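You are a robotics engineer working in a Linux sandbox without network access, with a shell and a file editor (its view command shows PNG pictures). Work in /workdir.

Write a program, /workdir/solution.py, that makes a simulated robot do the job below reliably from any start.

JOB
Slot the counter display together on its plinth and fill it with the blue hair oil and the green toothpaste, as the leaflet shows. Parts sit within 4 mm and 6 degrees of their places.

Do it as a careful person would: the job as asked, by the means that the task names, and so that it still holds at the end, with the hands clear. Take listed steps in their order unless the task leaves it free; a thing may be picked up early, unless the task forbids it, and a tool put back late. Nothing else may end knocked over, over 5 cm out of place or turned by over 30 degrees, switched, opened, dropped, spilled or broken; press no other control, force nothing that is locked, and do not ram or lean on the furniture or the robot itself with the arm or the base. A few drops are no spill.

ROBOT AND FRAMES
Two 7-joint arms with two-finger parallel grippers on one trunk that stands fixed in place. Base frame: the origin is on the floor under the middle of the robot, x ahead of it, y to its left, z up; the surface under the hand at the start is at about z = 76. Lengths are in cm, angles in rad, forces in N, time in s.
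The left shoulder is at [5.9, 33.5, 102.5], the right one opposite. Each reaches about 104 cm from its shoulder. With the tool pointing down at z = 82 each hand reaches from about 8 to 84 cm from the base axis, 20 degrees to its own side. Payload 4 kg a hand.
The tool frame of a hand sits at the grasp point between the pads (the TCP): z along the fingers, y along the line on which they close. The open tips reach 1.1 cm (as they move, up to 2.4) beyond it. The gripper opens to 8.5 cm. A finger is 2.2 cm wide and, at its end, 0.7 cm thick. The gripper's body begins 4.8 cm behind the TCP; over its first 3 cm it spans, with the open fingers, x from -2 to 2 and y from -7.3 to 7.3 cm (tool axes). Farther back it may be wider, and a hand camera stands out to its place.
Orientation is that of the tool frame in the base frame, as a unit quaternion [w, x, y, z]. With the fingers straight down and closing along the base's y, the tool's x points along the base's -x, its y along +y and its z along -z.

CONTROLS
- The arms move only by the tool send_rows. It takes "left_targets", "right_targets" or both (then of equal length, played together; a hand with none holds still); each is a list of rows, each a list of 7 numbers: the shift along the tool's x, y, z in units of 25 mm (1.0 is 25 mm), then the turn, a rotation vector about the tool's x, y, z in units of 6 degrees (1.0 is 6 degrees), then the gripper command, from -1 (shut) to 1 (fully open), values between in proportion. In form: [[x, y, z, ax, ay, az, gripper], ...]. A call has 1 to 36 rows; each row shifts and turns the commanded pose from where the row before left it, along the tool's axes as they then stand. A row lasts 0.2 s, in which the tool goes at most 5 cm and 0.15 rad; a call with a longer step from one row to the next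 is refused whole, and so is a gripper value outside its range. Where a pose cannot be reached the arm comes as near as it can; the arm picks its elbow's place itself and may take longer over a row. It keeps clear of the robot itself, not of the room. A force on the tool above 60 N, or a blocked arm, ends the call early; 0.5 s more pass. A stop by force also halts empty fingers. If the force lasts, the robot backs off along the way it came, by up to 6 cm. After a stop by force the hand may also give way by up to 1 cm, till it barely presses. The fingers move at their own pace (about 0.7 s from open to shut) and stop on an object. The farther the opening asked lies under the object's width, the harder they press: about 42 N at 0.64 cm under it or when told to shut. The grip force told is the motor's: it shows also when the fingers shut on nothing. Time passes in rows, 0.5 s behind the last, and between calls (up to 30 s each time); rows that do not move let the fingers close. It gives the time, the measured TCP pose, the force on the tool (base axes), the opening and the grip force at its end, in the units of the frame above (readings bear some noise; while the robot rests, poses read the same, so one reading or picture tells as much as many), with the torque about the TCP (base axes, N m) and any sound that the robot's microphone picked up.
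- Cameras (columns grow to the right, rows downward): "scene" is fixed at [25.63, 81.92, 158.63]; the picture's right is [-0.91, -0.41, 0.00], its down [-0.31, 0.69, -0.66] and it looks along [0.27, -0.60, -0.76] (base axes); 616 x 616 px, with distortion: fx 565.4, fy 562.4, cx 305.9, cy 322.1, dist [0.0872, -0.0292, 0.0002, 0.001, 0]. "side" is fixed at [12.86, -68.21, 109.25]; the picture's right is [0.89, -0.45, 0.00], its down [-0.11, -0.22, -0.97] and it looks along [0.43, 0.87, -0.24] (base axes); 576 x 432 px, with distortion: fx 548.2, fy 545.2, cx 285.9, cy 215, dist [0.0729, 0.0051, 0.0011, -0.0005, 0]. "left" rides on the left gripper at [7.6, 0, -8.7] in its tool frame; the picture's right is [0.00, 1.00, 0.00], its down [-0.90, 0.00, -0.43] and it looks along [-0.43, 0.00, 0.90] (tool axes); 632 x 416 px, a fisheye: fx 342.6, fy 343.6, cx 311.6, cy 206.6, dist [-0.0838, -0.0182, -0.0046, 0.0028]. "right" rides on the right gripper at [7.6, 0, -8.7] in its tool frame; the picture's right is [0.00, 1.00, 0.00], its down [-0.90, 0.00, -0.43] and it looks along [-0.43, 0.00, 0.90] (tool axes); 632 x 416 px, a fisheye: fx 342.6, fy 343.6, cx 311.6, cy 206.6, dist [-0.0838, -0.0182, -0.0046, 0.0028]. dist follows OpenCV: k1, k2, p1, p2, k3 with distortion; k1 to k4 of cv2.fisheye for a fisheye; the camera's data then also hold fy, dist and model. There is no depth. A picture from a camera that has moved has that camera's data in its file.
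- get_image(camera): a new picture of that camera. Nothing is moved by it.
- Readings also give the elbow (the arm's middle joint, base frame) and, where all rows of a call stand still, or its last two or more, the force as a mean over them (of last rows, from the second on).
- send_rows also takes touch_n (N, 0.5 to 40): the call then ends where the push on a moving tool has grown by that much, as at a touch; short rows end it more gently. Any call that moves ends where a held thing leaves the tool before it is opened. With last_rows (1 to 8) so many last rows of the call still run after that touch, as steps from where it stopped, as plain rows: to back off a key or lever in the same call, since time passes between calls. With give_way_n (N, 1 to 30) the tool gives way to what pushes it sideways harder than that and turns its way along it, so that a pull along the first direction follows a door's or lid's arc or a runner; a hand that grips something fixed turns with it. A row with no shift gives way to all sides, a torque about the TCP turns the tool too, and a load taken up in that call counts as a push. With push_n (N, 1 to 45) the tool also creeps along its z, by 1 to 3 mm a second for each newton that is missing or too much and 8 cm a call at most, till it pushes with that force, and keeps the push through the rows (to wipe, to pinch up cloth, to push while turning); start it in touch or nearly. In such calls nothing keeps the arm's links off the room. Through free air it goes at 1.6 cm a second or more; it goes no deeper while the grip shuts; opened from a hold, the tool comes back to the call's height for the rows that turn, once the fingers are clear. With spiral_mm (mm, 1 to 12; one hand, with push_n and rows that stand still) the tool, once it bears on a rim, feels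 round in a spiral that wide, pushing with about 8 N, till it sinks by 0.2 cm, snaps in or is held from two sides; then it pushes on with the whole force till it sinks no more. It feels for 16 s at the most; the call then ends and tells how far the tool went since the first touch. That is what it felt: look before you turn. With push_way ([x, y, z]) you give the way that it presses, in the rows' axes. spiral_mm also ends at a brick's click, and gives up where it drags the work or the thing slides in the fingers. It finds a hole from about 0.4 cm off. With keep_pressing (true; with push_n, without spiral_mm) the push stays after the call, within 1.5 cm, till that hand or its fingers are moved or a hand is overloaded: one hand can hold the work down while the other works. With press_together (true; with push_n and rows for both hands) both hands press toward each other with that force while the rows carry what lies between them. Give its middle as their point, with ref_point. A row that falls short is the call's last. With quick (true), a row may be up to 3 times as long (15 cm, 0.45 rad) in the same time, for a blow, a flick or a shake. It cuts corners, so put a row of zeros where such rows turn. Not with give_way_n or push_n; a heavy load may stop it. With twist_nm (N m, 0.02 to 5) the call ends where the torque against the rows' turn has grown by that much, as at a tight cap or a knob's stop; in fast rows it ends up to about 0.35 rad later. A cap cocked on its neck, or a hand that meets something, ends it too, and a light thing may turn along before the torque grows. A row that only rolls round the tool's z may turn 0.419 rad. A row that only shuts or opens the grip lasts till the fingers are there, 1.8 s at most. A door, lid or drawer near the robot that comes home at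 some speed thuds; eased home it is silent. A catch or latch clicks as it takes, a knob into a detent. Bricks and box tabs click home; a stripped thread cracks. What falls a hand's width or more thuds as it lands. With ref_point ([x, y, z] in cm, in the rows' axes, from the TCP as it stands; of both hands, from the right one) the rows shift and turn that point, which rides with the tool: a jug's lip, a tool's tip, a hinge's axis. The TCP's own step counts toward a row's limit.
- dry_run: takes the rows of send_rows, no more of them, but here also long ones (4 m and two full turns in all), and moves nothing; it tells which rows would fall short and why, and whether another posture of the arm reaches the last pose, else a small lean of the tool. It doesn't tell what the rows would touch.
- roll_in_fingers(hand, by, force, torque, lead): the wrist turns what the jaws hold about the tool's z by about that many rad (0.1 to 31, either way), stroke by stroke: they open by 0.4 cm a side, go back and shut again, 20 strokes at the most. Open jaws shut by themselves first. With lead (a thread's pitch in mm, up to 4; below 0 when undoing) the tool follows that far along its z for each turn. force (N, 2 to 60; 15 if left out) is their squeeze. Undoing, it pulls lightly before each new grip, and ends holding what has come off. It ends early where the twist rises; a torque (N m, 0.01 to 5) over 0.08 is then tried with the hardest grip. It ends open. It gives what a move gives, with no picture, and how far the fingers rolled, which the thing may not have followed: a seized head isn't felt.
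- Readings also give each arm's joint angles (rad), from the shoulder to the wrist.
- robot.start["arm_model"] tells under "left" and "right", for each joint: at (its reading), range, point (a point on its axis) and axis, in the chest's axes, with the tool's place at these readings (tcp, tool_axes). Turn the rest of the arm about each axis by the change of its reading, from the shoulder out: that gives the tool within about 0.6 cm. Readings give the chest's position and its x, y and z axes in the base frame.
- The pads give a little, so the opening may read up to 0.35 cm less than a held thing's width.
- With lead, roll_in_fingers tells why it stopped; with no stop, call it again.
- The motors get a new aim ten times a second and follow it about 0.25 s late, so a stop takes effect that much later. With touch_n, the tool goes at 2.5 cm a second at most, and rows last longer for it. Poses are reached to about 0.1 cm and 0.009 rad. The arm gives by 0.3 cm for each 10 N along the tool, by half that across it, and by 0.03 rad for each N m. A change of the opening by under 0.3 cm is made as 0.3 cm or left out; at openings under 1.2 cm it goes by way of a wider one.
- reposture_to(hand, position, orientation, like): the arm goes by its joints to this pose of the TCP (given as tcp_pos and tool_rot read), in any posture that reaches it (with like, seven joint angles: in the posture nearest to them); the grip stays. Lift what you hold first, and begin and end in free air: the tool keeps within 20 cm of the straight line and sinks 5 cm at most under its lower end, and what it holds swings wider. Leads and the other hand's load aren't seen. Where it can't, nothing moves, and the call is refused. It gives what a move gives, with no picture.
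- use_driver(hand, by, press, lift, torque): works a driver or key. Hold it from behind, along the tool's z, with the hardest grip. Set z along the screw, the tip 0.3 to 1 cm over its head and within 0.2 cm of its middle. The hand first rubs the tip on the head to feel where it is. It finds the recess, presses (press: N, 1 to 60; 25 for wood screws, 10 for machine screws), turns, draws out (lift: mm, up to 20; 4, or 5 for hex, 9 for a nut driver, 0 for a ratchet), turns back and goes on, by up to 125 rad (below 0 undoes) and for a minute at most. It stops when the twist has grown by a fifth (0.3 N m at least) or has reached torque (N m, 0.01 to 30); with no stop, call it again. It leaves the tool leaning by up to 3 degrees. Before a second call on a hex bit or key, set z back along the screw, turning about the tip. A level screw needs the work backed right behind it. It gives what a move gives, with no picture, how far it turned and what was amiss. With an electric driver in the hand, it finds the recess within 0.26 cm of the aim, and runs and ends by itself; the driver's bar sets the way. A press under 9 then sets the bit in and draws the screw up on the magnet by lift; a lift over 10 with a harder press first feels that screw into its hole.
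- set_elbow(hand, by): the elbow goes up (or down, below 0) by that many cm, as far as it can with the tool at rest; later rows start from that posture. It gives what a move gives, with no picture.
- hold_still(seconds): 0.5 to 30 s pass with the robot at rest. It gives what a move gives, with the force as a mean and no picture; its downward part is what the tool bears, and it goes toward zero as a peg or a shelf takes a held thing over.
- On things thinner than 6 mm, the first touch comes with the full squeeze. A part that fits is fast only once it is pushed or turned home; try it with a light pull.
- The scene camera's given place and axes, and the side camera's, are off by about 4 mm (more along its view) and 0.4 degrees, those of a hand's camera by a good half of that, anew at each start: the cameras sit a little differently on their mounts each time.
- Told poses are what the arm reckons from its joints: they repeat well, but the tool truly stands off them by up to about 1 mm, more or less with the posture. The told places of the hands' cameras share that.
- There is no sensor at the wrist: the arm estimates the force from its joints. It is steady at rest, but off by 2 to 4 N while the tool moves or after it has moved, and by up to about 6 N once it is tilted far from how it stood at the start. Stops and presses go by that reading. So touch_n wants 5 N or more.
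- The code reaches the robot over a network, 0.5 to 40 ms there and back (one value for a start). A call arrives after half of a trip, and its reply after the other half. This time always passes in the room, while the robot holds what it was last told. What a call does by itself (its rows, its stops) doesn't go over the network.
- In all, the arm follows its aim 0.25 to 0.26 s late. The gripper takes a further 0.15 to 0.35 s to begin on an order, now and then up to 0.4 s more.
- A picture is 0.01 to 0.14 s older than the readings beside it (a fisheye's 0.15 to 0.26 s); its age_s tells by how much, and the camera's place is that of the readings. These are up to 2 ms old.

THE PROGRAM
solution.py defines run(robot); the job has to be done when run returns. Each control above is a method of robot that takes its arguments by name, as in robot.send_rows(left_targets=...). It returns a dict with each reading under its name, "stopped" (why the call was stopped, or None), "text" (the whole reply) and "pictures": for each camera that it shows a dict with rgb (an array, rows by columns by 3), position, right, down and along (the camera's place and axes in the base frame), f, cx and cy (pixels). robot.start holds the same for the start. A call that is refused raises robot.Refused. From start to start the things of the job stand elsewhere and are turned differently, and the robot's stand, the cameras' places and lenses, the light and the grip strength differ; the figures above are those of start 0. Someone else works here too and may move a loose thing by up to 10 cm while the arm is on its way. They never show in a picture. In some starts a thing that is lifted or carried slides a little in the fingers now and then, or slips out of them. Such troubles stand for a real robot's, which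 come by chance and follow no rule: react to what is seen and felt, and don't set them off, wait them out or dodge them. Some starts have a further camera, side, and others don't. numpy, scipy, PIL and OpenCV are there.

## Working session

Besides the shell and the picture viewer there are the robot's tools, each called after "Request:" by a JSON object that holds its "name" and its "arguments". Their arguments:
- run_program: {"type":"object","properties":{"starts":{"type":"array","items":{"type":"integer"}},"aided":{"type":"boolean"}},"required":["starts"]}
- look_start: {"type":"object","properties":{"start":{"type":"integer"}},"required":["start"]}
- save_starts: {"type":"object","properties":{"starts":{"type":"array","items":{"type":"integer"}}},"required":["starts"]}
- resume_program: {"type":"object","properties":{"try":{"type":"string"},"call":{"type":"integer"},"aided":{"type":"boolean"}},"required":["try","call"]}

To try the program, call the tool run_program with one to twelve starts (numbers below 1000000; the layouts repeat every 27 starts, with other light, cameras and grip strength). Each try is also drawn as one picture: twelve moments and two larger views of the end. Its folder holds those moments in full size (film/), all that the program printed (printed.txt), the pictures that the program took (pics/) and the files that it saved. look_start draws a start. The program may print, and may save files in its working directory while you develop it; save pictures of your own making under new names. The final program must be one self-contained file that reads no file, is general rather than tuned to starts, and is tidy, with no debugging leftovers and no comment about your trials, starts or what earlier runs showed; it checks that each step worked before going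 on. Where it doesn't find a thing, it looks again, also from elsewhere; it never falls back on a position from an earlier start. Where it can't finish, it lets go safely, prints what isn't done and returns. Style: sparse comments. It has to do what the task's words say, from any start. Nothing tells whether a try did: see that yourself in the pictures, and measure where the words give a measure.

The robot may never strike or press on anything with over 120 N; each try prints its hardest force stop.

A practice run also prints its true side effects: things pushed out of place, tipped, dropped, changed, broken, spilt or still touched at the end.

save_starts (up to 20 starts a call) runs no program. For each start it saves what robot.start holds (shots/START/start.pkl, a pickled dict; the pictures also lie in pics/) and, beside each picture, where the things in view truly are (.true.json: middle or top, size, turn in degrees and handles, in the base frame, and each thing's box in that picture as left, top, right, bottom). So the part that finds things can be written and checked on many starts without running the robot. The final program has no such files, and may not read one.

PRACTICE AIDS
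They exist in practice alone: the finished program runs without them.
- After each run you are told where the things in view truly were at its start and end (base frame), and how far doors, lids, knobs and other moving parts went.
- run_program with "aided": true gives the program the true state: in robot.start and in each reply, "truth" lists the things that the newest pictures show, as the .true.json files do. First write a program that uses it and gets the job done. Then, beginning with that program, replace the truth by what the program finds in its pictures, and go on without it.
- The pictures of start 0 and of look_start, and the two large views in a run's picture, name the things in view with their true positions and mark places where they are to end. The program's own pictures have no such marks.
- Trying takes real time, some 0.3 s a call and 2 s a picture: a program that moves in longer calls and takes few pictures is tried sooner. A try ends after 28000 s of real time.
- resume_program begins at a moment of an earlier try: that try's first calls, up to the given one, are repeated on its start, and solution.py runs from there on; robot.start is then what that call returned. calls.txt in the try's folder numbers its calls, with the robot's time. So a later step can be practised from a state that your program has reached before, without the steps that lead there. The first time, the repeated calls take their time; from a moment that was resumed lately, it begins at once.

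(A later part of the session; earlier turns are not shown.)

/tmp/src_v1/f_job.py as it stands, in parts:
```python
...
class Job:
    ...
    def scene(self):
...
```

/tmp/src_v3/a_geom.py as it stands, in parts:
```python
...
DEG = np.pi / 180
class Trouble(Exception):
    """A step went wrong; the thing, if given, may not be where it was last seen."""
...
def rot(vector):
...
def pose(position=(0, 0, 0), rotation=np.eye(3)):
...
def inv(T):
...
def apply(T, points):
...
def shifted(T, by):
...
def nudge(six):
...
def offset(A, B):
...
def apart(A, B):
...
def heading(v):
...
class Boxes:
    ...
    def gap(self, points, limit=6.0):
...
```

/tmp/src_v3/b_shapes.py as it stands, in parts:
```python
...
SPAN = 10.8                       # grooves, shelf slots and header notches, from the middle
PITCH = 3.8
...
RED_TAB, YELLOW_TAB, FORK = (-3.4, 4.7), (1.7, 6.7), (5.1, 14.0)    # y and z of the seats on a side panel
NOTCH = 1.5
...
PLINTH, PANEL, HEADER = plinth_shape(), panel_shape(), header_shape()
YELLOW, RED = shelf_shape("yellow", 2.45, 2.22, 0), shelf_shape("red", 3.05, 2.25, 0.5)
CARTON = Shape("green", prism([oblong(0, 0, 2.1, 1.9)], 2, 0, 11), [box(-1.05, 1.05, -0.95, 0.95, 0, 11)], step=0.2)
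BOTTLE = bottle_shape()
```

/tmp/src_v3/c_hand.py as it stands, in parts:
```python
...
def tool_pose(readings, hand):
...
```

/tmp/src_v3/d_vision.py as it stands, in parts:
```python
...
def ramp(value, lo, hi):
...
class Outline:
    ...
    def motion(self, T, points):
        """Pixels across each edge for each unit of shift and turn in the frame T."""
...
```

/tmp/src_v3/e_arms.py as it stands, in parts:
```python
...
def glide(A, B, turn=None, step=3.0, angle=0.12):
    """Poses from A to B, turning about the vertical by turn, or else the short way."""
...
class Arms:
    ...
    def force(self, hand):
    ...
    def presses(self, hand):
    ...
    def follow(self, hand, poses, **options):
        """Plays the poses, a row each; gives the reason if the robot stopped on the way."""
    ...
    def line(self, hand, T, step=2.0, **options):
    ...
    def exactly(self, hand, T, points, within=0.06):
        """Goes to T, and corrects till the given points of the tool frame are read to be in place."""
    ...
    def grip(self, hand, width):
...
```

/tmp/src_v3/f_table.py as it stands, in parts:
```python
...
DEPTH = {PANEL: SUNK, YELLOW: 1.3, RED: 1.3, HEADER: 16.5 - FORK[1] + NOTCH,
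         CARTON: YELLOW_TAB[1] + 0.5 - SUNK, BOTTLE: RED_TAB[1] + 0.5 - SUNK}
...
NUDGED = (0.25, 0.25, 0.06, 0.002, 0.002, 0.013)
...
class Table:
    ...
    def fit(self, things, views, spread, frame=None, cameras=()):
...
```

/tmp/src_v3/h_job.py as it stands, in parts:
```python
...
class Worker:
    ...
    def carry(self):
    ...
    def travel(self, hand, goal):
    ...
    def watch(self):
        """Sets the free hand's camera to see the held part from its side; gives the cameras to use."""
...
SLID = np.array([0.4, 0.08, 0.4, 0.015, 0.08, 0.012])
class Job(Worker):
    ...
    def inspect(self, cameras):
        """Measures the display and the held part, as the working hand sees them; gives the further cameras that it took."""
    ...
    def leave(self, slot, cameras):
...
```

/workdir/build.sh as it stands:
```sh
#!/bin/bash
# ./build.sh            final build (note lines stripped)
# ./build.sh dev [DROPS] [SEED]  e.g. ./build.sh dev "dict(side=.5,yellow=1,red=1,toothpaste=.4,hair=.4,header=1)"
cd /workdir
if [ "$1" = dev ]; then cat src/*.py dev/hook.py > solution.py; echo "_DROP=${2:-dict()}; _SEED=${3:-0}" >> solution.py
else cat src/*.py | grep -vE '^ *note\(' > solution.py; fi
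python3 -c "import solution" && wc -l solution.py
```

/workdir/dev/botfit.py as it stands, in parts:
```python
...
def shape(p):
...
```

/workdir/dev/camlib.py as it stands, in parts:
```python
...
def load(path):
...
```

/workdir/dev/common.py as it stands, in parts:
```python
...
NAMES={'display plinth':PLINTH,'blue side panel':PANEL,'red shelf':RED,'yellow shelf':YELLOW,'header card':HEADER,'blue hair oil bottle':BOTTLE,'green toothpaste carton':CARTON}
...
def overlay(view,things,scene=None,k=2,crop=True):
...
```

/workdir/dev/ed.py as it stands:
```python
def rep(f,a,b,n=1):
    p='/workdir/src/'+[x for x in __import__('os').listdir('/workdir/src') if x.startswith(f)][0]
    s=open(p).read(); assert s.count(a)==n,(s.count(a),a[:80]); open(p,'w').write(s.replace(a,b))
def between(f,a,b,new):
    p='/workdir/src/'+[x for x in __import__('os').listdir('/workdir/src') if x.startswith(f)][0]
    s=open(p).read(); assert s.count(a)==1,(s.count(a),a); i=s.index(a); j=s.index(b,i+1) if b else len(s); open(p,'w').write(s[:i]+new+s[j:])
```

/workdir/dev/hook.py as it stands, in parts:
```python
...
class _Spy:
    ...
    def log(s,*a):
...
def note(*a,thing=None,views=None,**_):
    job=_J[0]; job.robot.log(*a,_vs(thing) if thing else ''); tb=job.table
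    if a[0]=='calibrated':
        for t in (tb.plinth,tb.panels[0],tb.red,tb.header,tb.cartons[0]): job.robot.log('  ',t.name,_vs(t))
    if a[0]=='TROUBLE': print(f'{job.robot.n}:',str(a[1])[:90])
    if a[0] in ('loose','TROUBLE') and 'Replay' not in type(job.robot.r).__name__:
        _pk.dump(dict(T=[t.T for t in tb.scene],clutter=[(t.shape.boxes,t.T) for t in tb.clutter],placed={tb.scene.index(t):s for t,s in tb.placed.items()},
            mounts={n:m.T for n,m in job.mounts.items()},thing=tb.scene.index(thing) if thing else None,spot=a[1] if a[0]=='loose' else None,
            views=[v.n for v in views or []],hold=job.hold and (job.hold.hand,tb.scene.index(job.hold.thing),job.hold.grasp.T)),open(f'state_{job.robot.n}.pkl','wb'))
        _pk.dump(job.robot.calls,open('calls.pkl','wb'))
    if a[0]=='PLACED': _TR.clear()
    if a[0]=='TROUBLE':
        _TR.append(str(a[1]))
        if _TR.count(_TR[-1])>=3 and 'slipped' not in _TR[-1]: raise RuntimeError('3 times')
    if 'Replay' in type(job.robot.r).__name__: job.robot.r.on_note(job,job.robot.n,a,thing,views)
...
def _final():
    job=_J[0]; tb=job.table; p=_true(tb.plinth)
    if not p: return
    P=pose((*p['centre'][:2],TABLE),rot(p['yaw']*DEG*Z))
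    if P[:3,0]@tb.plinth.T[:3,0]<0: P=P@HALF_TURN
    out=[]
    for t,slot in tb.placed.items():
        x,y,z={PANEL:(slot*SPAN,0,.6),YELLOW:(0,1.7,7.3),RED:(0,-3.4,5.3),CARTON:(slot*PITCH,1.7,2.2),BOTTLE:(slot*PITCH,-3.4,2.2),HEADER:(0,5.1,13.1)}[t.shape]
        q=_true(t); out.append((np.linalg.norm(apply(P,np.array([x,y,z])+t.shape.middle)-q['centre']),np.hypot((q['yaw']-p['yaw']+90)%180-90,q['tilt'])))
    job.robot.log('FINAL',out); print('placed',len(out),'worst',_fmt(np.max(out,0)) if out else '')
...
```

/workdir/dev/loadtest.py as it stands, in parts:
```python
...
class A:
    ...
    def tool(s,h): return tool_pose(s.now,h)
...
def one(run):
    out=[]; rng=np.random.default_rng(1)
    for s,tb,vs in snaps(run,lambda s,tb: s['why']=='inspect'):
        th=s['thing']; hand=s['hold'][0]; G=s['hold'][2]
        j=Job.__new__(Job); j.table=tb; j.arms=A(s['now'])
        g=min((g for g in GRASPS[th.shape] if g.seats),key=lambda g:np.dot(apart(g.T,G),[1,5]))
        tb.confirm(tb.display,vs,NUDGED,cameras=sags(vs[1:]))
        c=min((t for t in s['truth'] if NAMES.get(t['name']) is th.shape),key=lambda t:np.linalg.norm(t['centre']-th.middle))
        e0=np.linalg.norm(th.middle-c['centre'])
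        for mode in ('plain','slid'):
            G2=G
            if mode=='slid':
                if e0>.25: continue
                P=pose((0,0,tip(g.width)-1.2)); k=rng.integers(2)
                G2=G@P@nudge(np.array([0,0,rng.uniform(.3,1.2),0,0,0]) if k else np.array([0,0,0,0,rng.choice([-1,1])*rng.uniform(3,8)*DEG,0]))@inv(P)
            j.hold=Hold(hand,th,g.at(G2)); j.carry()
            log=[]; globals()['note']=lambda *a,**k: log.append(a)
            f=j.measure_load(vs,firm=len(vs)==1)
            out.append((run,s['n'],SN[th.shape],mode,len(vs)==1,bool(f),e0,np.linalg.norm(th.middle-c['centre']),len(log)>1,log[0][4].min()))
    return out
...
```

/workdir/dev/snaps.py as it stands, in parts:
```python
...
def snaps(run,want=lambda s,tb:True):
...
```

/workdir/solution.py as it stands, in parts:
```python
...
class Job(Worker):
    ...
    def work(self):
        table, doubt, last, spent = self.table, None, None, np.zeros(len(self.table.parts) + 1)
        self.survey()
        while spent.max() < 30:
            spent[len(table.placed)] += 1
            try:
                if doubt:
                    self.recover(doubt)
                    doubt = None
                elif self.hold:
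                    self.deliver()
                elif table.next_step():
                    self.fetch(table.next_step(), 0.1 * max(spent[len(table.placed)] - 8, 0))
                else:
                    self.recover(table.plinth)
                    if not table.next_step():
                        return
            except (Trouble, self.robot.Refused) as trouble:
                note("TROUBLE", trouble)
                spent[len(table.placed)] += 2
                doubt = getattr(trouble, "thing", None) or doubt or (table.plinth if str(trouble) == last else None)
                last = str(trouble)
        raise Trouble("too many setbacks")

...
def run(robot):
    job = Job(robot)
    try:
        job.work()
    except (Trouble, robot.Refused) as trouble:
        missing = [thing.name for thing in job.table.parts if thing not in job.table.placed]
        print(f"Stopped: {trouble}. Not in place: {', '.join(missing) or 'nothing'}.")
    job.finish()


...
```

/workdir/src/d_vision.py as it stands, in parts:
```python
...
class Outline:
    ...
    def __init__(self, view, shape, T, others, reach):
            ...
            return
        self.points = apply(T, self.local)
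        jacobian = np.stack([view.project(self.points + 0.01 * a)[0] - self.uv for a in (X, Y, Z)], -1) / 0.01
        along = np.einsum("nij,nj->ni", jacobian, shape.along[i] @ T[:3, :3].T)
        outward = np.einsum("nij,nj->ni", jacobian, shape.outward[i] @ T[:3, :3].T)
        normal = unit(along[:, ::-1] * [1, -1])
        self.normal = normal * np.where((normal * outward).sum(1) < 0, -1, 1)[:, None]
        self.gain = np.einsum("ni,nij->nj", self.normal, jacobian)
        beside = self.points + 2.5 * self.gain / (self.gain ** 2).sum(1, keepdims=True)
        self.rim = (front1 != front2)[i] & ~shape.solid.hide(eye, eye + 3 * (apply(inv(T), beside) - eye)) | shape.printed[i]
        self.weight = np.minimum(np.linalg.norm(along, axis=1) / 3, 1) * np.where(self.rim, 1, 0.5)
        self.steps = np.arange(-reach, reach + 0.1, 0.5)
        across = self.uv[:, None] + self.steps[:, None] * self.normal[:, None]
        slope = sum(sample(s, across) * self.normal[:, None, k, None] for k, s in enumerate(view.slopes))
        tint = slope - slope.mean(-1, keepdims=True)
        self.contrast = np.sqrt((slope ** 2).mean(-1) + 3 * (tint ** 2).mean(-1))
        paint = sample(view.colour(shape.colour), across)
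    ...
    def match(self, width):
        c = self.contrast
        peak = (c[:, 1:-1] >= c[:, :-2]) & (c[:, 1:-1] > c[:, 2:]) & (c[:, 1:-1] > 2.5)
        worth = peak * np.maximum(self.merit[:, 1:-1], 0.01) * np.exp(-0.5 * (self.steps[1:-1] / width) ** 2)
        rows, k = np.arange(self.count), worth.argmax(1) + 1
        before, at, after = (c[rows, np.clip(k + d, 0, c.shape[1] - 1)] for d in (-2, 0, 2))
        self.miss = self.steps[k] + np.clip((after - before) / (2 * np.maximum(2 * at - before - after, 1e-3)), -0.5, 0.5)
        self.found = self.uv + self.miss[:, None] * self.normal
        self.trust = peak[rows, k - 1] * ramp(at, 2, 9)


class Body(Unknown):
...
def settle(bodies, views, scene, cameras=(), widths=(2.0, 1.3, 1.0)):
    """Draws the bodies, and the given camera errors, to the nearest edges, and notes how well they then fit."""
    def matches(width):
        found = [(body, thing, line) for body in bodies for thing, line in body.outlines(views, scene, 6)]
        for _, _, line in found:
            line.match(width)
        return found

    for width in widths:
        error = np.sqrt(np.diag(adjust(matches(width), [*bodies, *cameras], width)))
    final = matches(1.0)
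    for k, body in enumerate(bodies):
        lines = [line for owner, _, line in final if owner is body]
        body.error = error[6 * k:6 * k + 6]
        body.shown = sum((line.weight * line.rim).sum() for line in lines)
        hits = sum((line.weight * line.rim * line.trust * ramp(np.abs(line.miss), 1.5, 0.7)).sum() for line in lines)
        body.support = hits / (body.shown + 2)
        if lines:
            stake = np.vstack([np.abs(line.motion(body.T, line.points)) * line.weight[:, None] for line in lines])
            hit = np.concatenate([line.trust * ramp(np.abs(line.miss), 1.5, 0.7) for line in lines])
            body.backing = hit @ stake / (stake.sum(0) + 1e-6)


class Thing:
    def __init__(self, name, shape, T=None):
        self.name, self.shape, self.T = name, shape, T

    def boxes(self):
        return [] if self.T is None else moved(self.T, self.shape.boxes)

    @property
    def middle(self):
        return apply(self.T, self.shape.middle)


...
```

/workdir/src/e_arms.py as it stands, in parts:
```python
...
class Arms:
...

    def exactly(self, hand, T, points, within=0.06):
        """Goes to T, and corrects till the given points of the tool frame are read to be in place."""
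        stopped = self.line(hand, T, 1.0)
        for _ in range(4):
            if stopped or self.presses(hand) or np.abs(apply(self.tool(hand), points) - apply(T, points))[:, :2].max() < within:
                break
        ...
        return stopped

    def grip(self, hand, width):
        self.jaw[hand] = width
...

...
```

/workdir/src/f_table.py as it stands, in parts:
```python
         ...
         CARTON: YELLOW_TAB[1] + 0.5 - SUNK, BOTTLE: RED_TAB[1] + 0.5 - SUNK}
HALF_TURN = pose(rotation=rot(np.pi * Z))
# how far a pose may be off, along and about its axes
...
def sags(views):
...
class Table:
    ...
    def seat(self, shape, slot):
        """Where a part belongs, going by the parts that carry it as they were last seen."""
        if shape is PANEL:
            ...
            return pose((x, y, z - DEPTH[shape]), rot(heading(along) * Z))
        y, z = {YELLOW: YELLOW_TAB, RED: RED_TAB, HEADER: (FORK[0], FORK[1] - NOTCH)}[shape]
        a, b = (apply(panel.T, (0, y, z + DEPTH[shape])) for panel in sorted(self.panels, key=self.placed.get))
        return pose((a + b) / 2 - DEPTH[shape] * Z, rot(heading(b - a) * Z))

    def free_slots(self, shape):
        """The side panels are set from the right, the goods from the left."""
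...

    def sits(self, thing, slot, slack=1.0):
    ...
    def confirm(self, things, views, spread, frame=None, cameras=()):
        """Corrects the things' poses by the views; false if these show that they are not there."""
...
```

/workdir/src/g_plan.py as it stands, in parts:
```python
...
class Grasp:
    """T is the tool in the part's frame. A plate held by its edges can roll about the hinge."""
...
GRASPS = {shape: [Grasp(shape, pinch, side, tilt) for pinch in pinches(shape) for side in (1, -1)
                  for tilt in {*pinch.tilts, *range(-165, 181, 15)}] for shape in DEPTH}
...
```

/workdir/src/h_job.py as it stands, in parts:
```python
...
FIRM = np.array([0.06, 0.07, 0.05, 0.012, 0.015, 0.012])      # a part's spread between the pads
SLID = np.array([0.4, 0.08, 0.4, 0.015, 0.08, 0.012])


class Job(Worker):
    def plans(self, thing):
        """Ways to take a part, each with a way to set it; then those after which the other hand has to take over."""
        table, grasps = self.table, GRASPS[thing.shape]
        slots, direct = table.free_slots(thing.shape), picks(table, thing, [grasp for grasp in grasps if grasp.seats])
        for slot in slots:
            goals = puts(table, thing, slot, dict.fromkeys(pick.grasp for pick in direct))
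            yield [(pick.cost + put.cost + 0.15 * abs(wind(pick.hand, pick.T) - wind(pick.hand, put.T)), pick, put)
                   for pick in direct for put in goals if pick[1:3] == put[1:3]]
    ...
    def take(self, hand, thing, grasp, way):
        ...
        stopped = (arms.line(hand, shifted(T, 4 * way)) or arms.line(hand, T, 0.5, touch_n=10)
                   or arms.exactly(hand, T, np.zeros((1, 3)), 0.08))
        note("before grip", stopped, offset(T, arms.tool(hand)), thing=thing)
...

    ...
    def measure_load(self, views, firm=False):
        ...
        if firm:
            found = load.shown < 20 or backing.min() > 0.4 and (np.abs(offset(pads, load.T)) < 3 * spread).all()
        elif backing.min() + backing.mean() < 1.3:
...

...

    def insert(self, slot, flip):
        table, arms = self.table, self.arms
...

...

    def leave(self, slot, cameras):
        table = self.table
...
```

```bash
cd /workdir && python3 - <<'E'
s=open('dev/loadtest.py').read()
s=s.replace("G=s['hold'][2]","G=s['hold'][2]['T']")
s=s.replace("g=min((g for g in GRASPS[th.shape] if g.seats),key=lambda g:np.dot(apart(g.T,G),[1,5]))","g=Grasp.__new__(Grasp); vars(g).update(s['hold'][2]); g.hinge=g.hinge*(th.shape is not BOTTLE)\n        for t in (tb.yellow,tb.red):\n            if t in tb.placed: t.T=shifted(t.T,-.1*Z)")
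open('dev/loadtest.py','w').write(s)
E
export OMP_NUM_THREADS=1 OPENBLAS_NUM_THREADS=1; time python3 dev/loadtest.py 2>&1 | sed 's/np.float64//g'
```

```text
plain firm red 19 notfound 1 wide 0 err [0.13 0.2  0.25] minback [0.53 0.58 0.62] []
plain firm yellow 20 notfound 0 wide 0 err [0.16 0.26 0.31] minback [0.46 0.46 0.66] []
plain firm bottle 111 notfound 3 wide 0 err [0.17 0.28 0.46] minback [0.31 0.61 0.78] [('31', 427, (0.4)), ('39', 483, (0.5)), ('39', 538, (0.5))]
plain firm carton 116 notfound 1 wide 0 err [0.12 0.19 1.77] minback [0.35 0.55 0.85] [('37', 311, (1.8))]
plain multi panel 54 notfound 0 wide 8 err [0.12 0.17 0.25] minback [0.51 0.63 0.72] []
plain multi red 9 notfound 0 wide 0 err [0.15 0.21 0.26] minback [0.63 0.63 0.69] []
plain multi yellow 16 notfound 0 wide 6 err [0.1  0.14 0.19] minback [0.48 0.49 0.66] []
plain multi header 24 notfound 0 wide 0 err [0.11 0.24 0.34] minback [0.69 0.71 0.81] []
plain multi bottle 16 notfound 0 wide 1 err [0.11 0.19 0.19] minback [0.6  0.67 0.8 ] []
plain multi carton 17 notfound 0 wide 6 err [0.15 0.92 1.27] minback [0.51 0.53 0.65] [('37', 320, (1.3)), ('53', 345, (1.0)), ('53', 355, (0.7)), ('53', 362, (0.8))]
slid firm red 18 notfound 18 wide 0 err [0. 0. 0.] minback [0.21 0.36 0.54] []
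slid firm yellow 18 notfound 18 wide 0 err [0. 0. 0.] minback [0.14 0.23 0.44] []
slid firm bottle 89 notfound 70 wide 0 err [0.56 0.99 1.31] minback [0.06 0.11 0.37] [('28', 397, (1.1)), ('28', 455, (0.5)), ('28', 486, (0.6)), ('37', 422, (0.7)), ('37', 493, (1.0)), ('37', 589, (0.6))]
slid firm carton 110 notfound 59 wide 0 err [0.38 0.85 1.15] minback [0.07 0.19 0.39] [('28', 209, (0.5)), ('28', 270, (0.5)), ('31', 223, (0.8)), ('31', 227, (0.7)), ('31', 281, (0.5)), ('31', 285, (0.6))]
slid multi panel 50 notfound 0 wide 6 err [0.12 0.17 0.26] minback [0.51 0.63 0.72] []
slid multi red 7 notfound 0 wide 0 err [0.15 0.19 0.2 ] minback [0.63 0.63 0.71] []
slid multi yellow 15 notfound 0 wide 5 err [0.1  0.14 0.36] minback [0.48 0.51 0.68] []
slid multi header 18 notfound 0 wide 0 err [0.1  0.19 0.27] minback [0.71 0.72 0.82] []
slid multi bottle 12 notfound 0 wide 1 err [0.12 0.19 0.19] minback [0.5  0.66 0.79] []
slid multi carton 10 notfound 0 wide 3 err [0.19 1.08 1.1 ] minback [0.47 0.48 0.69] [('53', 323, (1.1)), ('53', 338, (1.1))]
real	4m18.196s
user	6m26.928s
sys	0m1.179s
```

```bash
cd /workdir && cat > /tmp/e.py <<'E'
exec(open('/workdir/dev/ed.py').read())
rep('d','''        self.trust = peak[rows, k - 1] * ramp(at, 2, 9)
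''','''        self.trust = peak[rows, k - 1] * ramp(at, 2, 9)
        self.hit = self.trust * ramp(np.abs(self.miss) / self.zoom, 1.5, 0.7)
''')
rep('d','''        beside = self.points + 2.5''','''        self.zoom = np.maximum(np.linalg.norm(self.gain, axis=1) / 14, 1)
        beside = self.points + 2.5''')
between('d','        hits = sum((line.weight * line.rim','\n\nclass Thing','''        body.support = sum((line.weight * line.rim) @ line.hit for line in lines) / (body.shown + 2)
        if lines:
            stake = np.vstack([np.abs(line.motion(body.T, line.points)) * (line.weight / line.zoom)[:, None] for line in lines])
            body.backing = np.concatenate([line.hit for line in lines]) @ stake / (stake.sum(0) + 1e-6)
''')
E
python3 /tmp/e.py; export OMP_NUM_THREADS=1 OPENBLAS_NUM_THREADS=1; time python3 dev/loadtest.py 2>&1 | sed 's/np.float64//g'
```

```text
plain firm red 19 notfound 1 wide 0 err [0.13 0.2  0.25] minback [0.84 0.87 0.9 ] []
plain firm yellow 20 notfound 0 wide 0 err [0.16 0.26 0.31] minback [0.8  0.87 0.9 ] []
plain firm bottle 111 notfound 1 wide 0 err [0.18 0.3  0.77] minback [0.43 0.69 0.85] [('31', 427, (0.4)), ('31', 497, (0.8)), ('39', 483, (0.5)), ('39', 538, (0.5))]
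plain firm carton 116 notfound 1 wide 0 err [0.12 0.19 1.77] minback [0.36 0.6  0.91] [('37', 311, (1.8))]
plain multi panel 54 notfound 0 wide 0 err [0.12 0.17 0.33] minback [0.67 0.71 0.77] []
plain multi red 9 notfound 0 wide 0 err [0.15 0.21 0.26] minback [0.78 0.78 0.81] []
plain multi yellow 16 notfound 0 wide 0 err [0.1  0.14 0.19] minback [0.64 0.7  0.79] []
plain multi header 24 notfound 0 wide 0 err [0.11 0.24 0.34] minback [0.68 0.69 0.81] []
plain multi bottle 16 notfound 0 wide 0 err [0.11 0.19 0.19] minback [0.71 0.75 0.86] []
plain multi carton 17 notfound 0 wide 4 err [0.18 0.92 1.27] minback [0.55 0.56 0.65] [('37', 320, (1.3)), ('37', 327, (0.6)), ('53', 345, (1.0)), ('53', 355, (0.7)), ('53', 362, (0.8))]
slid firm red 18 notfound 18 wide 0 err [0. 0. 0.] minback [0.33 0.64 0.88] []
slid firm yellow 18 notfound 18 wide 0 err [0. 0. 0.] minback [0.18 0.27 0.63] []
slid firm bottle 89 notfound 56 wide 0 err [0.58 1.15 1.31] minback [0.1  0.16 0.44] [('28', 397, (1.1)), ('28', 424, (1.0)), ('28', 452, (0.6)), ('28', 455, (0.5)), ('28', 486, (0.6)), ('31', 401, (1.2))]
slid firm carton 110 notfound 41 wide 0 err [0.4  0.93 1.15] minback [0.07 0.22 0.47] [('28', 202, (0.7)), ('28', 209, (0.5)), ('28', 236, (0.5)), ('28', 270, (0.5)), ('31', 223, (0.8)), ('31', 227, (0.7))]
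slid multi panel 50 notfound 0 wide 0 err [0.12 0.19 0.3 ] minback [0.67 0.7  0.76] []
slid multi red 7 notfound 0 wide 0 err [0.15 0.19 0.2 ] minback [0.78 0.78 0.83] []
slid multi yellow 15 notfound 0 wide 0 err [0.1  0.14 0.36] minback [0.62 0.7  0.79] []
slid multi header 18 notfound 0 wide 0 err [0.1  0.19 0.27] minback [0.69 0.71 0.81] []
slid multi bottle 12 notfound 0 wide 0 err [0.12 0.19 0.32] minback [0.66 0.76 0.85] []
slid multi carton 10 notfound 0 wide 2 err [0.19 1.08 1.1 ] minback [0.51 0.52 0.69] [('53', 323, (1.1)), ('53', 338, (1.1))]
real	2m30.258s
user	3m46.412s
sys	0m1.323s
```

```bash
cd /workdir && python3 dev/lg.py 13_37 305 335 all | cut -c1-200 | grep -v "confirm\|bearers"; cat > /tmp/v.py <<'E'
exec(open('/workdir/dev/snaps.py').read())
ims=[]
for run,n in (('13_37',320),('13_53',323)):
  for s,tb,vs in snaps(run,lambda s,tb: s['n']==n):
    th=s['thing']
    tb.confirm(tb.display,vs,NUDGED,cameras=sags(vs[1:]))
    b=tb.fit([th],vs,SLID,tool_pose(s['now'],vs[0].name)); print(b.backing,b.support)
    for v in vs:
        im=overlay(v,[s['thing']],tb.scene,3)
        if im.shape[1]<1000: ims.append(im)
row(ims)
E
python3 /tmp/v.py
```

```text
305 gripped 2.09 6.40 [.90 .60 1.50] | T 72.7 -16.1 82.1 y-90 t0 d[-.16 .09 .02] -0.4
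311 load <-.08 .02 -.01|0.3 -1.2 -0> .83 84.52 [.51 .48 .45] | T 60.7 14.8 93.9 y-70 t2 d[.04 .05 1.77] -0.4
314 load <-.03 .01 -.03|-0.2 0.3 0> .75 84.95 [.47 .45 .38] | T 60.5 14.7 88.1 y-70 t1 d[.10 .08 1.84] -0.5
317 watch .38
320 load <.19 .01 .51|-0.1 1.5 -0.1> .76 132.92 [.75 .69 .81] | T 60.5 14.7 88.1 y-70 t1 d[-.04 .02 1.27] -0.4
321 entry 0 <.03 -.01 5.85|0 -0 0.2> [1.20 .50 -.80] | T 60.7 14.8 88.2 y-70 t3 d[-.13 -.01 1.30] -0.4
322 down touch@23 1.33 [.70 1.60 2.20] | T 60.8 14.8 83.7 y-70 t2 d[-.04 .08 1.28] -0.4
327 load <.26 -.02 .52|-0 -0.3 -0.2> .81 141.66 [.73 .59 .82] | T 60.5 14.7 88.7 y-71 t1 d[-.10 0 .66] 0.4
327 load wide <.06 .04 -1.21|1.1 -0.3 0.2> .89 .81 | T 60.5 14.7 88.7 y-71 t1 d[-.09 -.01 .02] 0.4
329 entry 1 <0 -.02 5.90|-0.3 -0 -0> [.70 1.70 0] | T 60.7 14.8 89.5 y-71 t0 d[-.14 -.01 .06] 0.4
330 down None .07 [1 2.70 3.40] | T 60.6 14.9 83.7 y-71 t0 d[-.11 .03 .03] 0.3
333 load <-.02 -.02 .02|-0.2 0.4 0> .75 84.78 [.82 .86 .63] | T 60.6 14.9 83.7 y-71 t0 d[-.11 .02 .02] 0.5
333 seated? <-.11 -.05 .05|-0.4 0.3 0.1>
[0.753 0.87  0.734 0.834 0.788 0.859] 0.7969410058124651
[0.557 0.931 0.525 0.935 0.562 0.889] 0.7721327954354213
```

View /tmp/o.png

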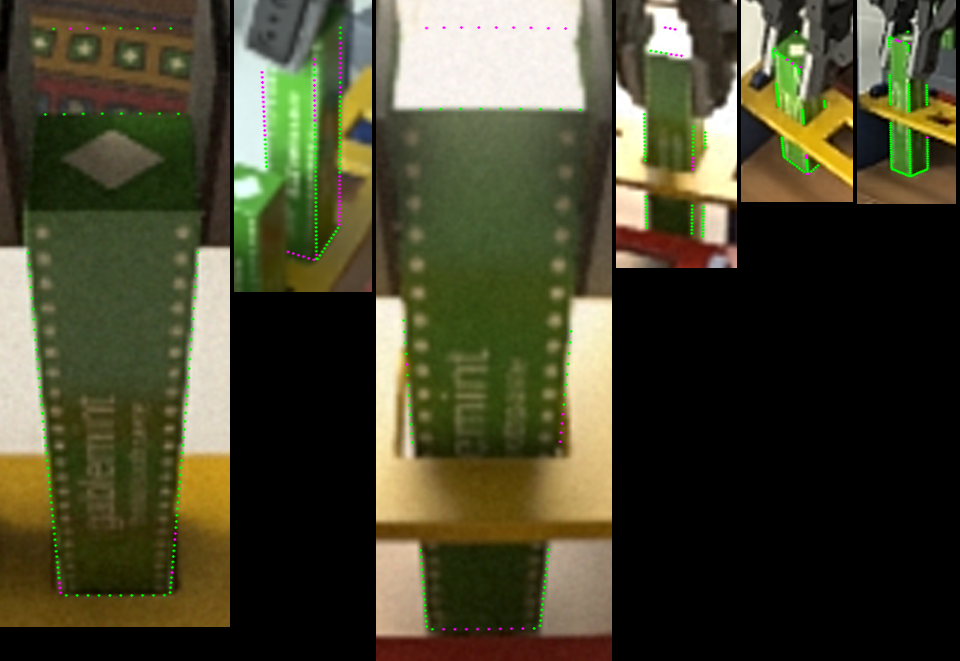

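```bash
cd /workdir && cat > /tmp/v.py <<'E'
exec(open('/workdir/dev/common.py').read())
A=[]
for st in (28,31,36,37,39,40,41,53):
    S=[s for s in pickle.load(open(f'/tmp/snap/13_{st}.pkl','rb')) if s['why']=='inspect']
    tb=Table()
    for shelf,goods in ((tb.yellow,CARTON),(tb.red,BOTTLE)):
        o=[]
        for s in S:
            if tb.scene[s['hold'][1]].shape is not goods: continue
            for t,T in zip(tb.scene,s['T']): t.T=T
            tr=s['truth']['things'] if isinstance(s['truth'],dict) else s['truth']
            c={NAMES.get(t['name']):np.array(t['centre']) for t in tr}
            if PLINTH not in c or shelf.shape not in c: continue
            y0=[0,1.7 if goods is CARTON else -3.4]
            o.append(np.r_[apply(inv(tb.plinth.T),shelf.middle)[:2]-y0,((c[shelf.shape]-c[PLINTH])@rot(heading(tb.plinth.T[:3,0])*Z))[:2]-y0])
        print(st,shelf.name[:3],np.mean(o,0).round(2)); A.append(np.mean(o,0))
A=np.array(A); b,t=A[:,:2].ravel(),A[:,2:].ravel(); print('slope',b@t/(b@b),'rms true',t.std(),'rms after',(t-b*(b@t/(b@b))).std())
E
python3 /tmp/v.py
```

```text
28 yel [-0.05  0.01  0.04  0.08]
28 red [-0.08  0.05 -0.04  0.12]
31 yel [ 0.1  -0.11  0.14 -0.1 ]
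31 red [-0.07 -0.09  0.02 -0.07]
36 yel [ 0.05 -0.1   0.1  -0.03]
36 red [0.06 0.03 0.07 0.09]
37 yel [-0.    0.    0.07  0.  ]
37 red [-0.01  0.11  0.06  0.09]
39 yel [-0.06  0.1  -0.05  0.15]
39 red [-0.07  0.08 -0.11  0.18]
40 yel [0.11 0.05 0.06 0.05]
40 red [-0.   -0.13 -0.02 -0.07]
41 yel [-0.11  0.07 -0.04  0.14]
41 red [0.01 0.02 0.05 0.04]
53 yel [0.   0.02 0.08 0.08]
53 red [-0.08  0.05  0.03  0.08]
slope 0.8685176354930882 rms true 0.07252285761986361 rms after 0.03830790506801296
```

```bash
cd /workdir && cat > /tmp/e.py <<'E'
exec(open('/workdir/dev/ed.py').read())
between('e','    def exactly(','    def grip(','''    def trim(self, hand, T, points, within=0.06):
        """Corrects the aim till the given points of the tool frame are read to be where T has them."""
        stopped = None
        for _ in range(4):
            if stopped or self.presses(hand) or np.abs(apply(self.tool(hand), points) - apply(T, points))[:, :2].max() < within:
                break
            stopped = self.follow(hand, [self.aim[hand] @ nudge(0.7 * offset(self.tool(hand), T))] * 2)
        return stopped

''')
rep('h','arms.exactly(hand, T, np.zeros((1, 3)), 0.08)','arms.trim(hand, T, np.zeros((1, 3)), 0.08)')
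rep('f','''HALF_TURN =''','''ROW = {PANEL: 0, YELLOW: YELLOW_TAB[0], CARTON: YELLOW_TAB[0], RED: RED_TAB[0], BOTTLE: RED_TAB[0], HEADER: FORK[0]}
HALF_TURN =''')
rep('f','''        y, z = {YELLOW: YELLOW_TAB, RED: RED_TAB, HEADER: (FORK[0], FORK[1] - NOTCH)}[shape]
        a, b = (apply(panel.T, (0, y, z + DEPTH[shape]))''','''        z = {YELLOW: YELLOW_TAB[1], RED: RED_TAB[1], HEADER: FORK[1] - NOTCH}[shape]
        a, b = (apply(panel.T, (0, ROW[shape], z + DEPTH[shape]))''')
rep('f','''    def free_slots(''','''    def play(self, shape, slot):
        """How far a part can be moved in its seat toward its exact place on the plinth."""
        exact = np.array([slot * (SPAN if shape is PANEL else PITCH), ROW[shape]])
        return np.clip(0.7 * (exact - offset(self.plinth.T, self.seat(shape, slot))[:2]), -0.13, 0.13)

    def free_slots(''')
rep('h','''SLID = np.array([0.4, 0.08, 0.4, 0.015, 0.08, 0.012])
''','''SLID = np.array([0.4, 0.08, 0.4, 0.015, 0.08, 0.012])


def feelers(shape):
    """The shifts along and across the display, and the twists, with which a part feels for its way in."""
    if shape in (YELLOW, RED):
        steps = [0.1 * X, 0.2 * X, 0.3 * X]
    else:
        steps = [0.16 * X, 0.16 * Y] + [7 * DEG * Z] * (shape is BOTTLE) + [0.2 * (X + Y), 0.2 * (X - Y)]
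    return [0 * X] + [sign * step for step in steps for sign in (1, -1)]
''')
rep('h','backing.min() > 0.4 and','backing.min() > 0.5 and')
between('h','    def insert(','    def leave(','''    def lower(self, top, bottom):
        """Takes the held part from over its seat down till it touches; gives its height there."""
        arms, (hand, thing, grasp) = self.arms, self.hold
        foot = apply(inv(grasp.T), [thing.shape.lo, thing.shape.hi * [1, 1, 0]])
        arms.line(hand, top, 0.5)
        arms.trim(hand, top, foot)
        self.carry()
        near = shifted(bottom, 0.35 * Z)
        way = near[:3, 3] - top[:3, 3]
        start, drop = arms.aim[hand], -way[2]
        steps = [d for d in np.r_[np.arange(0.12, 0.9, 0.12), np.arange(1, drop, 0.3)] if d < drop] + [drop]
        if not arms.follow(hand, [shifted(start, way * d / drop) for d in steps], touch_n=7):
            if drop > 3:
                arms.trim(hand, near, foot)
            if not arms.presses(hand):
                arms.line(hand, shifted(arms.aim[hand], -2 * Z), 0.1, touch_n=6)
        self.carry()
        return arms.tool(hand)[2, 3] - bottom[2, 3]

    def insert(self, slot, flip):
        table, arms = self.table, self.arms
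        hand, thing, _ = self.hold
        shape, depth = thing.shape, DEPTH[thing.shape]

        def tool_at(height, x=0, y=0, twist=0):
            return table.seat(shape, slot) @ pose((x, y, height), rot(twist * Z)) @ flip @ self.hold.grasp.T

        def feel_in():
            height, play = depth, np.r_[table.play(shape, slot), 0]
            for aside in feelers(shape):
                height = self.lower(tool_at(height + 0.3, *aside), tool_at(0, *(0.6 * aside + play)))
                note("down", aside, height, arms.force(hand), thing=thing)
                if height < max(0.35, (depth - 1) / 2):
                    return True
            return False

        forward = -{YELLOW: 1.8, RED: 1.0}.get(shape, 0)
        obstacles, planned = table.obstacles(thing), tool_at(0)
        hull = apply(table.seat(shape, slot), shape.hull + forward * Y)
        heights = sorted(depth + np.array([3, 4.5, 6.5, 8.5]), key=lambda h: -obstacles.gap(hull + h * Z, 1.95))
        if not any(self.travel(hand, tool_at(height, y=forward)) for height in heights):
            raise Trouble(f"the {hand} hand did not get to the display", thing)
        cameras = self.inspect(self.watch() if shape in (PANEL, HEADER) else [])
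        for attempt in range(4):
            distance, angle = apart(planned, tool_at(0))
            if distance > 1.2 or angle > 5 * DEG:
                return
            level = tool_at(depth + 0.7)
            over = shifted(level, max(arms.aim[hand][2, 3] - level[2, 3] - 1.5, 0) * Z)
            touched = arms.follow(hand, glide(arms.aim[hand], over, step=0.5) + glide(over, level, step=0.5), touch_n=10)
            self.carry()
            note("entry", attempt, touched, thing=thing)
            if not touched:
                cameras = self.inspect(cameras)
                if feel_in():
                    cameras = self.inspect(cameras)
                    note("seated?", offset(table.seat(shape, slot) @ flip, thing.T))
                    if shape in (CARTON, BOTTLE):      # the touch tells their height better than the pictures do
                        thing.T[2, 3] = table.seat(shape, slot)[2, 3]
                    if table.sits(thing, slot, 1.15):
                        return self.leave(slot, cameras)
            arms.line(hand, shifted(arms.aim[hand], max(level[2, 3] - arms.aim[hand][2, 3] + 0.5, 1.5) * Z), 0.5)
            cameras = self.inspect(cameras or self.watch())
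        raise Trouble(f"the {thing.name} does not go in", thing)

''')
E
python3 /tmp/e.py; sed -i 's/YELLOW:(0,1.7,7.3),RED:(0,-3.4,5.3)/YELLOW:(0,1.7,7.2),RED:(0,-3.4,5.2)/' dev/hook.py; grep -n exactly src/*.py; cat dev/smoke.py
```

```text
import sys,os
exec(open('/workdir/dev/replay.py').read())
sys.path.insert(0,'/workdir'); os.makedirs('/tmp/smoke',exist_ok=True); os.chdir('/tmp/smoke')
import solution
solution.run(Replay(sys.argv[1]))
```

```bash
cd /workdir && cat > /tmp/e.py <<'E'
exec(open('/workdir/dev/ed.py').read())
rep('h','tool_at(height + 0.3, *aside)','tool_at(height + 0.4, *aside)')
rep('h','np.r_[np.arange(0.12, 0.9, 0.12), np.arange(1, drop, 0.3)]','np.r_[np.arange(0.12, 1, 0.12), np.arange(1.1, drop, 0.3)]')
rep('h','''            except (Trouble, self.robot.Refused) as trouble:
                note("TROUBLE", trouble)''','''            except (Trouble, ValueError, self.robot.Refused) as trouble:
                note("TROUBLE", trouble)''')
rep('h','''    except (Trouble, robot.Refused) as trouble:
''','''    except Exception as trouble:
        note("STOP", trouble)
''')
s=open('/workdir/dev/hook.py').read()
s=s.replace("    if a[0]=='TROUBLE': print(","    if a[0] in ('TROUBLE','STOP') and not isinstance(a[1],Trouble): job.robot.log(_tb.format_exc()); print('EXC',_tb.format_exc()[-300:])\n    if a[0]=='TROUBLE': print(")
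open('/workdir/dev/hook.py','w').write(s)
E
python3 /tmp/e.py; ./build.sh dev && python3 dev/smoke.py 13_28; tail -5 /tmp/smoke/log.txt | cut -c1-200; python3 -m pyflakes solution.py 2>&1 | head
```

```text
1924 solution.py
EXC ld_still(seconds=seconds), True
                             ~~~~~~~~~~~~~~~~~~~~~^^^^^^^^^^^^^^^^^
  File "/workdir/solution.py", line 1852, in call
    try: d=getattr(s.r,name)(**k)
           ~~~~~~~~~~~~~~~~~^^^^^
  File "<string>", line 27, in call
Done: diverged at 57: hold_still vs send_rows

Stopped: diverged at 57: hold_still vs send_rows. Not in place: side panel, side panel, yellow shelf, red shelf, toothpaste carton, toothpaste carton, toothpaste carton, toothpaste carton, toothpaste carton, hair oil bottle, hair oil bottle, hair oil bottle, hair oil bottle, hair oil bottle, header card.
placed 0 worst 
Done: diverged at 57: hold_still vs send_rows

[58 t111 p11] travel left [36.00 48.00 110.00] fell short 
[58 t111 p11] FINAL []
[58 t111 p11] END real 34.43 cpu 46.79
python3.13: No module named pyflakes
```

Request:
{"name": "run_program", "arguments": {"starts": [39,53,37,40], "aided": true}}

```text
start 39: the program ran to its end; ended at 1245 s after 900 calls; force stops 0; side effects: none; picture: runs/014_start39/film.png
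truly, at the start (base frame, cm): display plinth middle [54.9, 23.9, 77.1], turned -86.0 degrees; blue side panel middle [52.9, 50.7, 84.8], turned -87.0 degrees; blue side panel middle [53.3, 42.7, 84.8], turned -87.0 degrees; red shelf middle [41.0, -6.7, 77.8], turned -90.0 degrees; yellow shelf middle [48.6, -6.6, 77.8], turned -90.0 degrees; header card middle [36.7, 54.4, 80.2], turned -87.0 degrees; blue hair oil bottle middle [56.8, 2.5, 81.8], turned -92.0 degrees; green toothpaste carton middle [62.8, 2.4, 82.1], turned -92.0 degrees; blue hair oil bottle middle [56.7, -2.3, 81.8], turned -92.0 degrees; green toothpaste carton middle [62.7, -2.4, 82.1], turned -92.0 degrees; blue hair oil bottle middle [56.6, -7.1, 81.8], turned -92.0 degrees; green toothpaste carton middle [62.6, -7.2, 82.1], turned -92.0 degrees; blue hair oil bottle middle [56.5, -11.9, 81.8], turned -92.0 degrees; green toothpaste carton middle [62.5, -12.0, 82.1], turned -92.0 degrees; blue hair oil bottle middle [56.3, -16.7, 81.8], turned -92.0 degrees; green toothpaste carton middle [62.3, -16.8, 82.1], turned -92.0 degrees
truly, at the end (base frame, cm): display plinth middle [54.9, 23.9, 77.1], turned -86.0 degrees; blue side panel middle [54.3, 34.6, 84.8], turned -86.0 degrees; blue side panel middle [55.7, 13.1, 84.8], turned -86.0 degrees; red shelf middle [51.6, 23.6, 81.4], turned -86.0 degrees; yellow shelf middle [56.7, 24.0, 83.4], turned -86.0 degrees; header card middle [60.1, 24.2, 92.8], turned -86.0 degrees; blue hair oil bottle middle [51.3, 31.2, 83.4], turned -86.0 degrees; green toothpaste carton middle [56.1, 31.6, 83.7], turned 93.0 degrees; blue hair oil bottle middle [51.4, 27.3, 83.4], turned -86.0 degrees; green toothpaste carton middle [56.4, 27.8, 83.7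], turned -87.0 degrees; blue hair oil bottle middle [51.6, 23.5, 83.4], turned -86.0 degrees; green toothpaste carton middle [56.7, 24.0, 83.7], turned -87.0 degrees; blue hair oil bottle middle [52.0, 19.8, 83.4], turned -86.0 degrees; green toothpaste carton middle [56.9, 20.1, 83.7], turned 94.0 degrees; blue hair oil bottle middle [52.1, 16.0, 83.4], turned -86.0 degrees; green toothpaste carton middle [57.1, 16.6, 83.7], turned -86.0 degrees
truly, parts that move: spray bottle trigger turns from 0 (shut) to 20 (open) degrees: -0 at the start, -0 to -0 on the way, -0 at the end
placed 15 worst [.33 1.00]

start 53: the program ran to its end; ended at 1031 s after 680 calls; force stops 0; side effects: none; picture: runs/014_start53/film.png
truly, at the start (base frame, cm): display plinth middle [56.1, 23.5, 77.1], turned -16.0 degrees; blue side panel middle [62.8, 55.3, 84.8], turned -100.0 degrees; blue side panel middle [61.4, 47.4, 84.8], turned -100.0 degrees; red shelf middle [51.4, -14.1, 77.8], turned -87.0 degrees; yellow shelf middle [59.0, -13.8, 77.8], turned -87.0 degrees; header card middle [47.4, 51.3, 80.2], turned -80.0 degrees; blue hair oil bottle middle [67.4, 4.6, 81.8], turned -93.0 degrees; green toothpaste carton middle [73.3, 4.3, 82.1], turned -93.0 degrees; blue hair oil bottle middle [67.1, -0.2, 81.8], turned -93.0 degrees; green toothpaste carton middle [73.1, -0.5, 82.1], turned -93.0 degrees; blue hair oil bottle middle [66.8, -5.0, 81.8], turned -93.0 degrees; green toothpaste carton middle [72.8, -5.3, 82.1], turned -93.0 degrees; blue hair oil bottle middle [66.6, -9.8, 81.8], turned -93.0 degrees; green toothpaste carton middle [72.6, -10.1, 82.1], turned -93.0 degrees; blue hair oil bottle middle [66.3, -14.6, 81.8], turned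 -93.0 degrees; green toothpaste carton middle [72.3, -14.9, 82.1], turned -93.0 degrees
truly, at the end (base frame, cm): display plinth middle [56.1, 23.5, 77.1], turned -16.0 degrees; blue side panel middle [66.5, 20.5, 84.8], turned -16.0 degrees; blue side panel middle [45.7, 26.5, 84.8], turned -16.0 degrees; red shelf middle [55.2, 20.3, 81.4], turned -16.0 degrees; yellow shelf middle [56.5, 25.0, 83.4], turned 164.0 degrees; header card middle [57.5, 28.4, 92.8], turned 164.0 degrees; blue hair oil bottle middle [62.4, 18.2, 83.4], turned -16.0 degrees; green toothpaste carton middle [63.8, 22.9, 83.7], turned -15.0 degrees; blue hair oil bottle middle [58.8, 19.1, 83.4], turned -16.0 degrees; green toothpaste carton middle [60.1, 23.9, 83.7], turned -16.0 degrees; blue hair oil bottle middle [55.1, 20.3, 83.4], turned -16.0 degrees; green toothpaste carton middle [56.4, 25.0, 83.7], turned -16.0 degrees; blue hair oil bottle middle [51.4, 21.3, 83.4], turned 163.0 degrees; green toothpaste carton middle [52.9, 26.0, 83.7], turned -16.0 degrees; blue hair oil bottle middle [47.9, 22.3, 83.4], turned -17.0 degrees; green toothpaste carton middle [49.2, 27.1, 83.7], turned -16.0 degrees
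490: the hair oil bottle slipped out of the fingers
590: the header card slipped out of the fingers
placed 15 worst [.22 1.00]

start 37: the program ran to its end; ended at 874 s after 599 calls; force stops 0; side effects: none; picture: runs/014_start37/film.png
truly, at the start (base frame, cm): display plinth middle [59.1, 14.3, 77.1], turned -70.0 degrees; blue side panel middle [60.6, 50.5, 84.8], turned -58.0 degrees; blue side panel middle [64.8, 43.7, 84.8], turned -58.0 degrees; red shelf middle [50.6, -19.1, 77.8], turned -88.0 degrees; yellow shelf middle [58.1, -18.8, 77.8], turned -88.0 degrees; header card middle [45.9, 47.1, 80.2], turned -85.0 degrees; blue hair oil bottle middle [66.7, -6.4, 81.8], turned -90.0 degrees; green toothpaste carton middle [72.7, -6.5, 82.1], turned -90.0 degrees; blue hair oil bottle middle [66.7, -11.2, 81.8], turned -90.0 degrees; green toothpaste carton middle [72.7, -11.3, 82.1], turned -90.0 degrees; blue hair oil bottle middle [66.7, -16.0, 81.8], turned -90.0 degrees; green toothpaste carton middle [72.7, -16.1, 82.1], turned -90.0 degrees; blue hair oil bottle middle [66.6, -20.8, 81.8], turned -90.0 degrees; green toothpaste carton middle [72.6, -20.9, 82.1], turned -90.0 degrees; blue hair oil bottle middle [66.6, -25.6, 81.8], turned -90.0 degrees; green toothpaste carton middle [72.6, -25.7, 82.1], turned -90.0 degrees
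truly, at the end (base frame, cm): display plinth middle [59.1, 14.3, 77.1], turned -70.0 degrees; blue side panel middle [55.4, 24.4, 84.8], turned -70.0 degrees; blue side panel middle [62.8, 4.1, 84.8], turned -70.0 degrees; red shelf middle [56.0, 13.1, 81.4], turned -70.0 degrees; yellow shelf middle [60.6, 14.8, 83.4], turned -70.0 degrees; header card middle [64.0, 16.0, 92.8], turned -70.0 degrees; blue hair oil bottle middle [53.4, 20.2, 83.4], turned -70.0 degrees; green toothpaste carton middle [58.0, 21.8, 83.7], turned -70.0 degrees; blue hair oil bottle middle [54.6, 16.7, 83.4], turned -70.0 degrees; green toothpaste carton middle [59.3, 18.3, 83.7], turned -70.0 degrees; blue hair oil bottle middle [56.0, 13.1, 83.4], turned -70.0 degrees; green toothpaste carton middle [60.6, 14.7, 83.7], turned -70.0 degrees; blue hair oil bottle middle [57.3, 9.5, 83.4], turned -70.0 degrees; green toothpaste carton middle [61.8, 11.2, 83.7], turned -70.0 degrees; blue hair oil bottle middle [58.5, 5.9, 83.4], turned -70.0 degrees; green toothpaste carton middle [63.1, 7.6, 83.7], turned -70.0 degrees
placed 15 worst [.24 1.00]

start 40: the program ran to its end; ended at 882 s after 608 calls; force stops 0; side effects: none; picture: runs/014_start40/film.png
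truly, at the start (base frame, cm): display plinth middle [49.8, 25.2, 77.1], turned -11.0 degrees; blue side panel middle [57.6, 61.1, 84.8], turned -97.0 degrees; blue side panel middle [56.6, 53.2, 84.8], turned -97.0 degrees; red shelf middle [46.6, -0.1, 77.8], turned -91.0 degrees; yellow shelf middle [54.2, -0.3, 77.8], turned -91.0 degrees; header card middle [43.5, 56.5, 80.2], turned -77.0 degrees; blue hair oil bottle middle [61.6, 4.9, 81.8], turned -91.0 degrees; green toothpaste carton middle [67.6, 4.8, 82.1], turned -91.0 degrees; blue hair oil bottle middle [61.6, 0.1, 81.8], turned -91.0 degrees; green toothpaste carton middle [67.6, 0.0, 82.1], turned -91.0 degrees; blue hair oil bottle middle [61.5, -4.7, 81.8], turned -91.0 degrees; green toothpaste carton middle [67.5, -4.8, 82.1], turned -91.0 degrees; blue hair oil bottle middle [61.5, -9.5, 81.8], turned -91.0 degrees; green toothpaste carton middle [67.5, -9.6, 82.1], turned -91.0 degrees; blue hair oil bottle middle [61.4, -14.3, 81.8], turned -91.0 degrees; green toothpaste carton middle [67.4, -14.4, 82.1], turned -91.0 degrees
truly, at the end (base frame, cm): display plinth middle [49.8, 25.2, 77.1], turned -11.0 degrees; blue side panel middle [60.4, 23.1, 84.8], turned -11.0 degrees; blue side panel middle [39.2, 27.4, 84.8], turned -11.0 degrees; red shelf middle [49.1, 21.9, 81.4], turned -11.0 degrees; yellow shelf middle [50.2, 26.8, 83.4], turned 169.0 degrees; header card middle [50.7, 30.3, 92.8], turned 169.0 degrees; blue hair oil bottle middle [56.6, 20.3, 83.4], turned -11.0 degrees; green toothpaste carton middle [57.5, 25.3, 83.7], turned -11.0 degrees; blue hair oil bottle middle [52.8, 21.1, 83.4], turned -11.0 degrees; green toothpaste carton middle [53.9, 26.1, 83.7],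 turned 168.0 degrees; blue hair oil bottle middle [49.1, 21.9, 83.4], turned -11.0 degrees; green toothpaste carton middle [50.2, 26.8, 83.7], turned 169.0 degrees; blue hair oil bottle middle [45.3, 22.6, 83.4], turned -11.0 degrees; green toothpaste carton middle [46.5, 27.6, 83.7], turned 169.0 degrees; blue hair oil bottle middle [41.8, 23.3, 83.4], turned -11.0 degrees; green toothpaste carton middle [42.7, 28.2, 83.7], turned -11.0 degrees
placed 15 worst [.15 1.00]
```

```bash
cd /workdir && python3 dev/errs.py 14; cat > dev/tries.sh <<'E'
#!/bin/bash
# attempts.pecks per placed part
for d in /workdir/runs/$(printf %03d $1)_*; do echo -n "${d##*start}: "; grep -E " entry | down |PLACED" $d/log.txt | awk '{ if ($4=="entry") a++; else if ($4=="down") n++; else {printf "%s%s%d ", substr($5,1,1), (a>1? a"x":""), n; a=0;n=0} }'; echo; done
E
chmod +x dev/tries.sh; dev/tries.sh 14
```

```text
  37 y -70 P 4,-2 5,-2 Y 4,-12 C 18,-16 11,-14 14,-15 4,-22 6,-24 R 7,8 B 10,7 0,-1 7,8 9,6 9,-4 H 8,9
  39 y -86 P 8,10 3,10 Y 2,10 C -1,-0 1,5 2,10 12,5 -17,2 R 8,9 B 8,28 18,13 18,8 10,24 10,9 H 4,11
  40 y -11 P -3,5 1,5 Y 7,-5 C 5,-17 9,-0 7,-5 4,-0 -7,-7 R -3,3 B 14,-5 -9,-4 -3,3 -4,-2 4,-5 H -13,8
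  53 y -16 P -2,0 2,-0 Y -3,-15 C -3,-15 3,-18 -13,-18 -7,-21 -4,-14 R 2,8 B 5,-3 -11,-2 -7,5 1,-8 -8,5 H -1,-0
37: s1 s1 y5 r1 t1 t1 t1 t1 t1 h1 h1 h1 h1 h1 h1 
39: s1 s1 y1 r1 t2x10 t1 t2x10 t5x37 t1 h1 h1 h3 h1 h1 h1 
40: s1 s1 y4 r1 t1 t1 t3 t1 t1 h1 h1 h1 h1 h3 h1 
53: s1 s1 y2 r1 t1 t1 t1 t1 t1 h1 h1 h1 h1 h1 h1 
```

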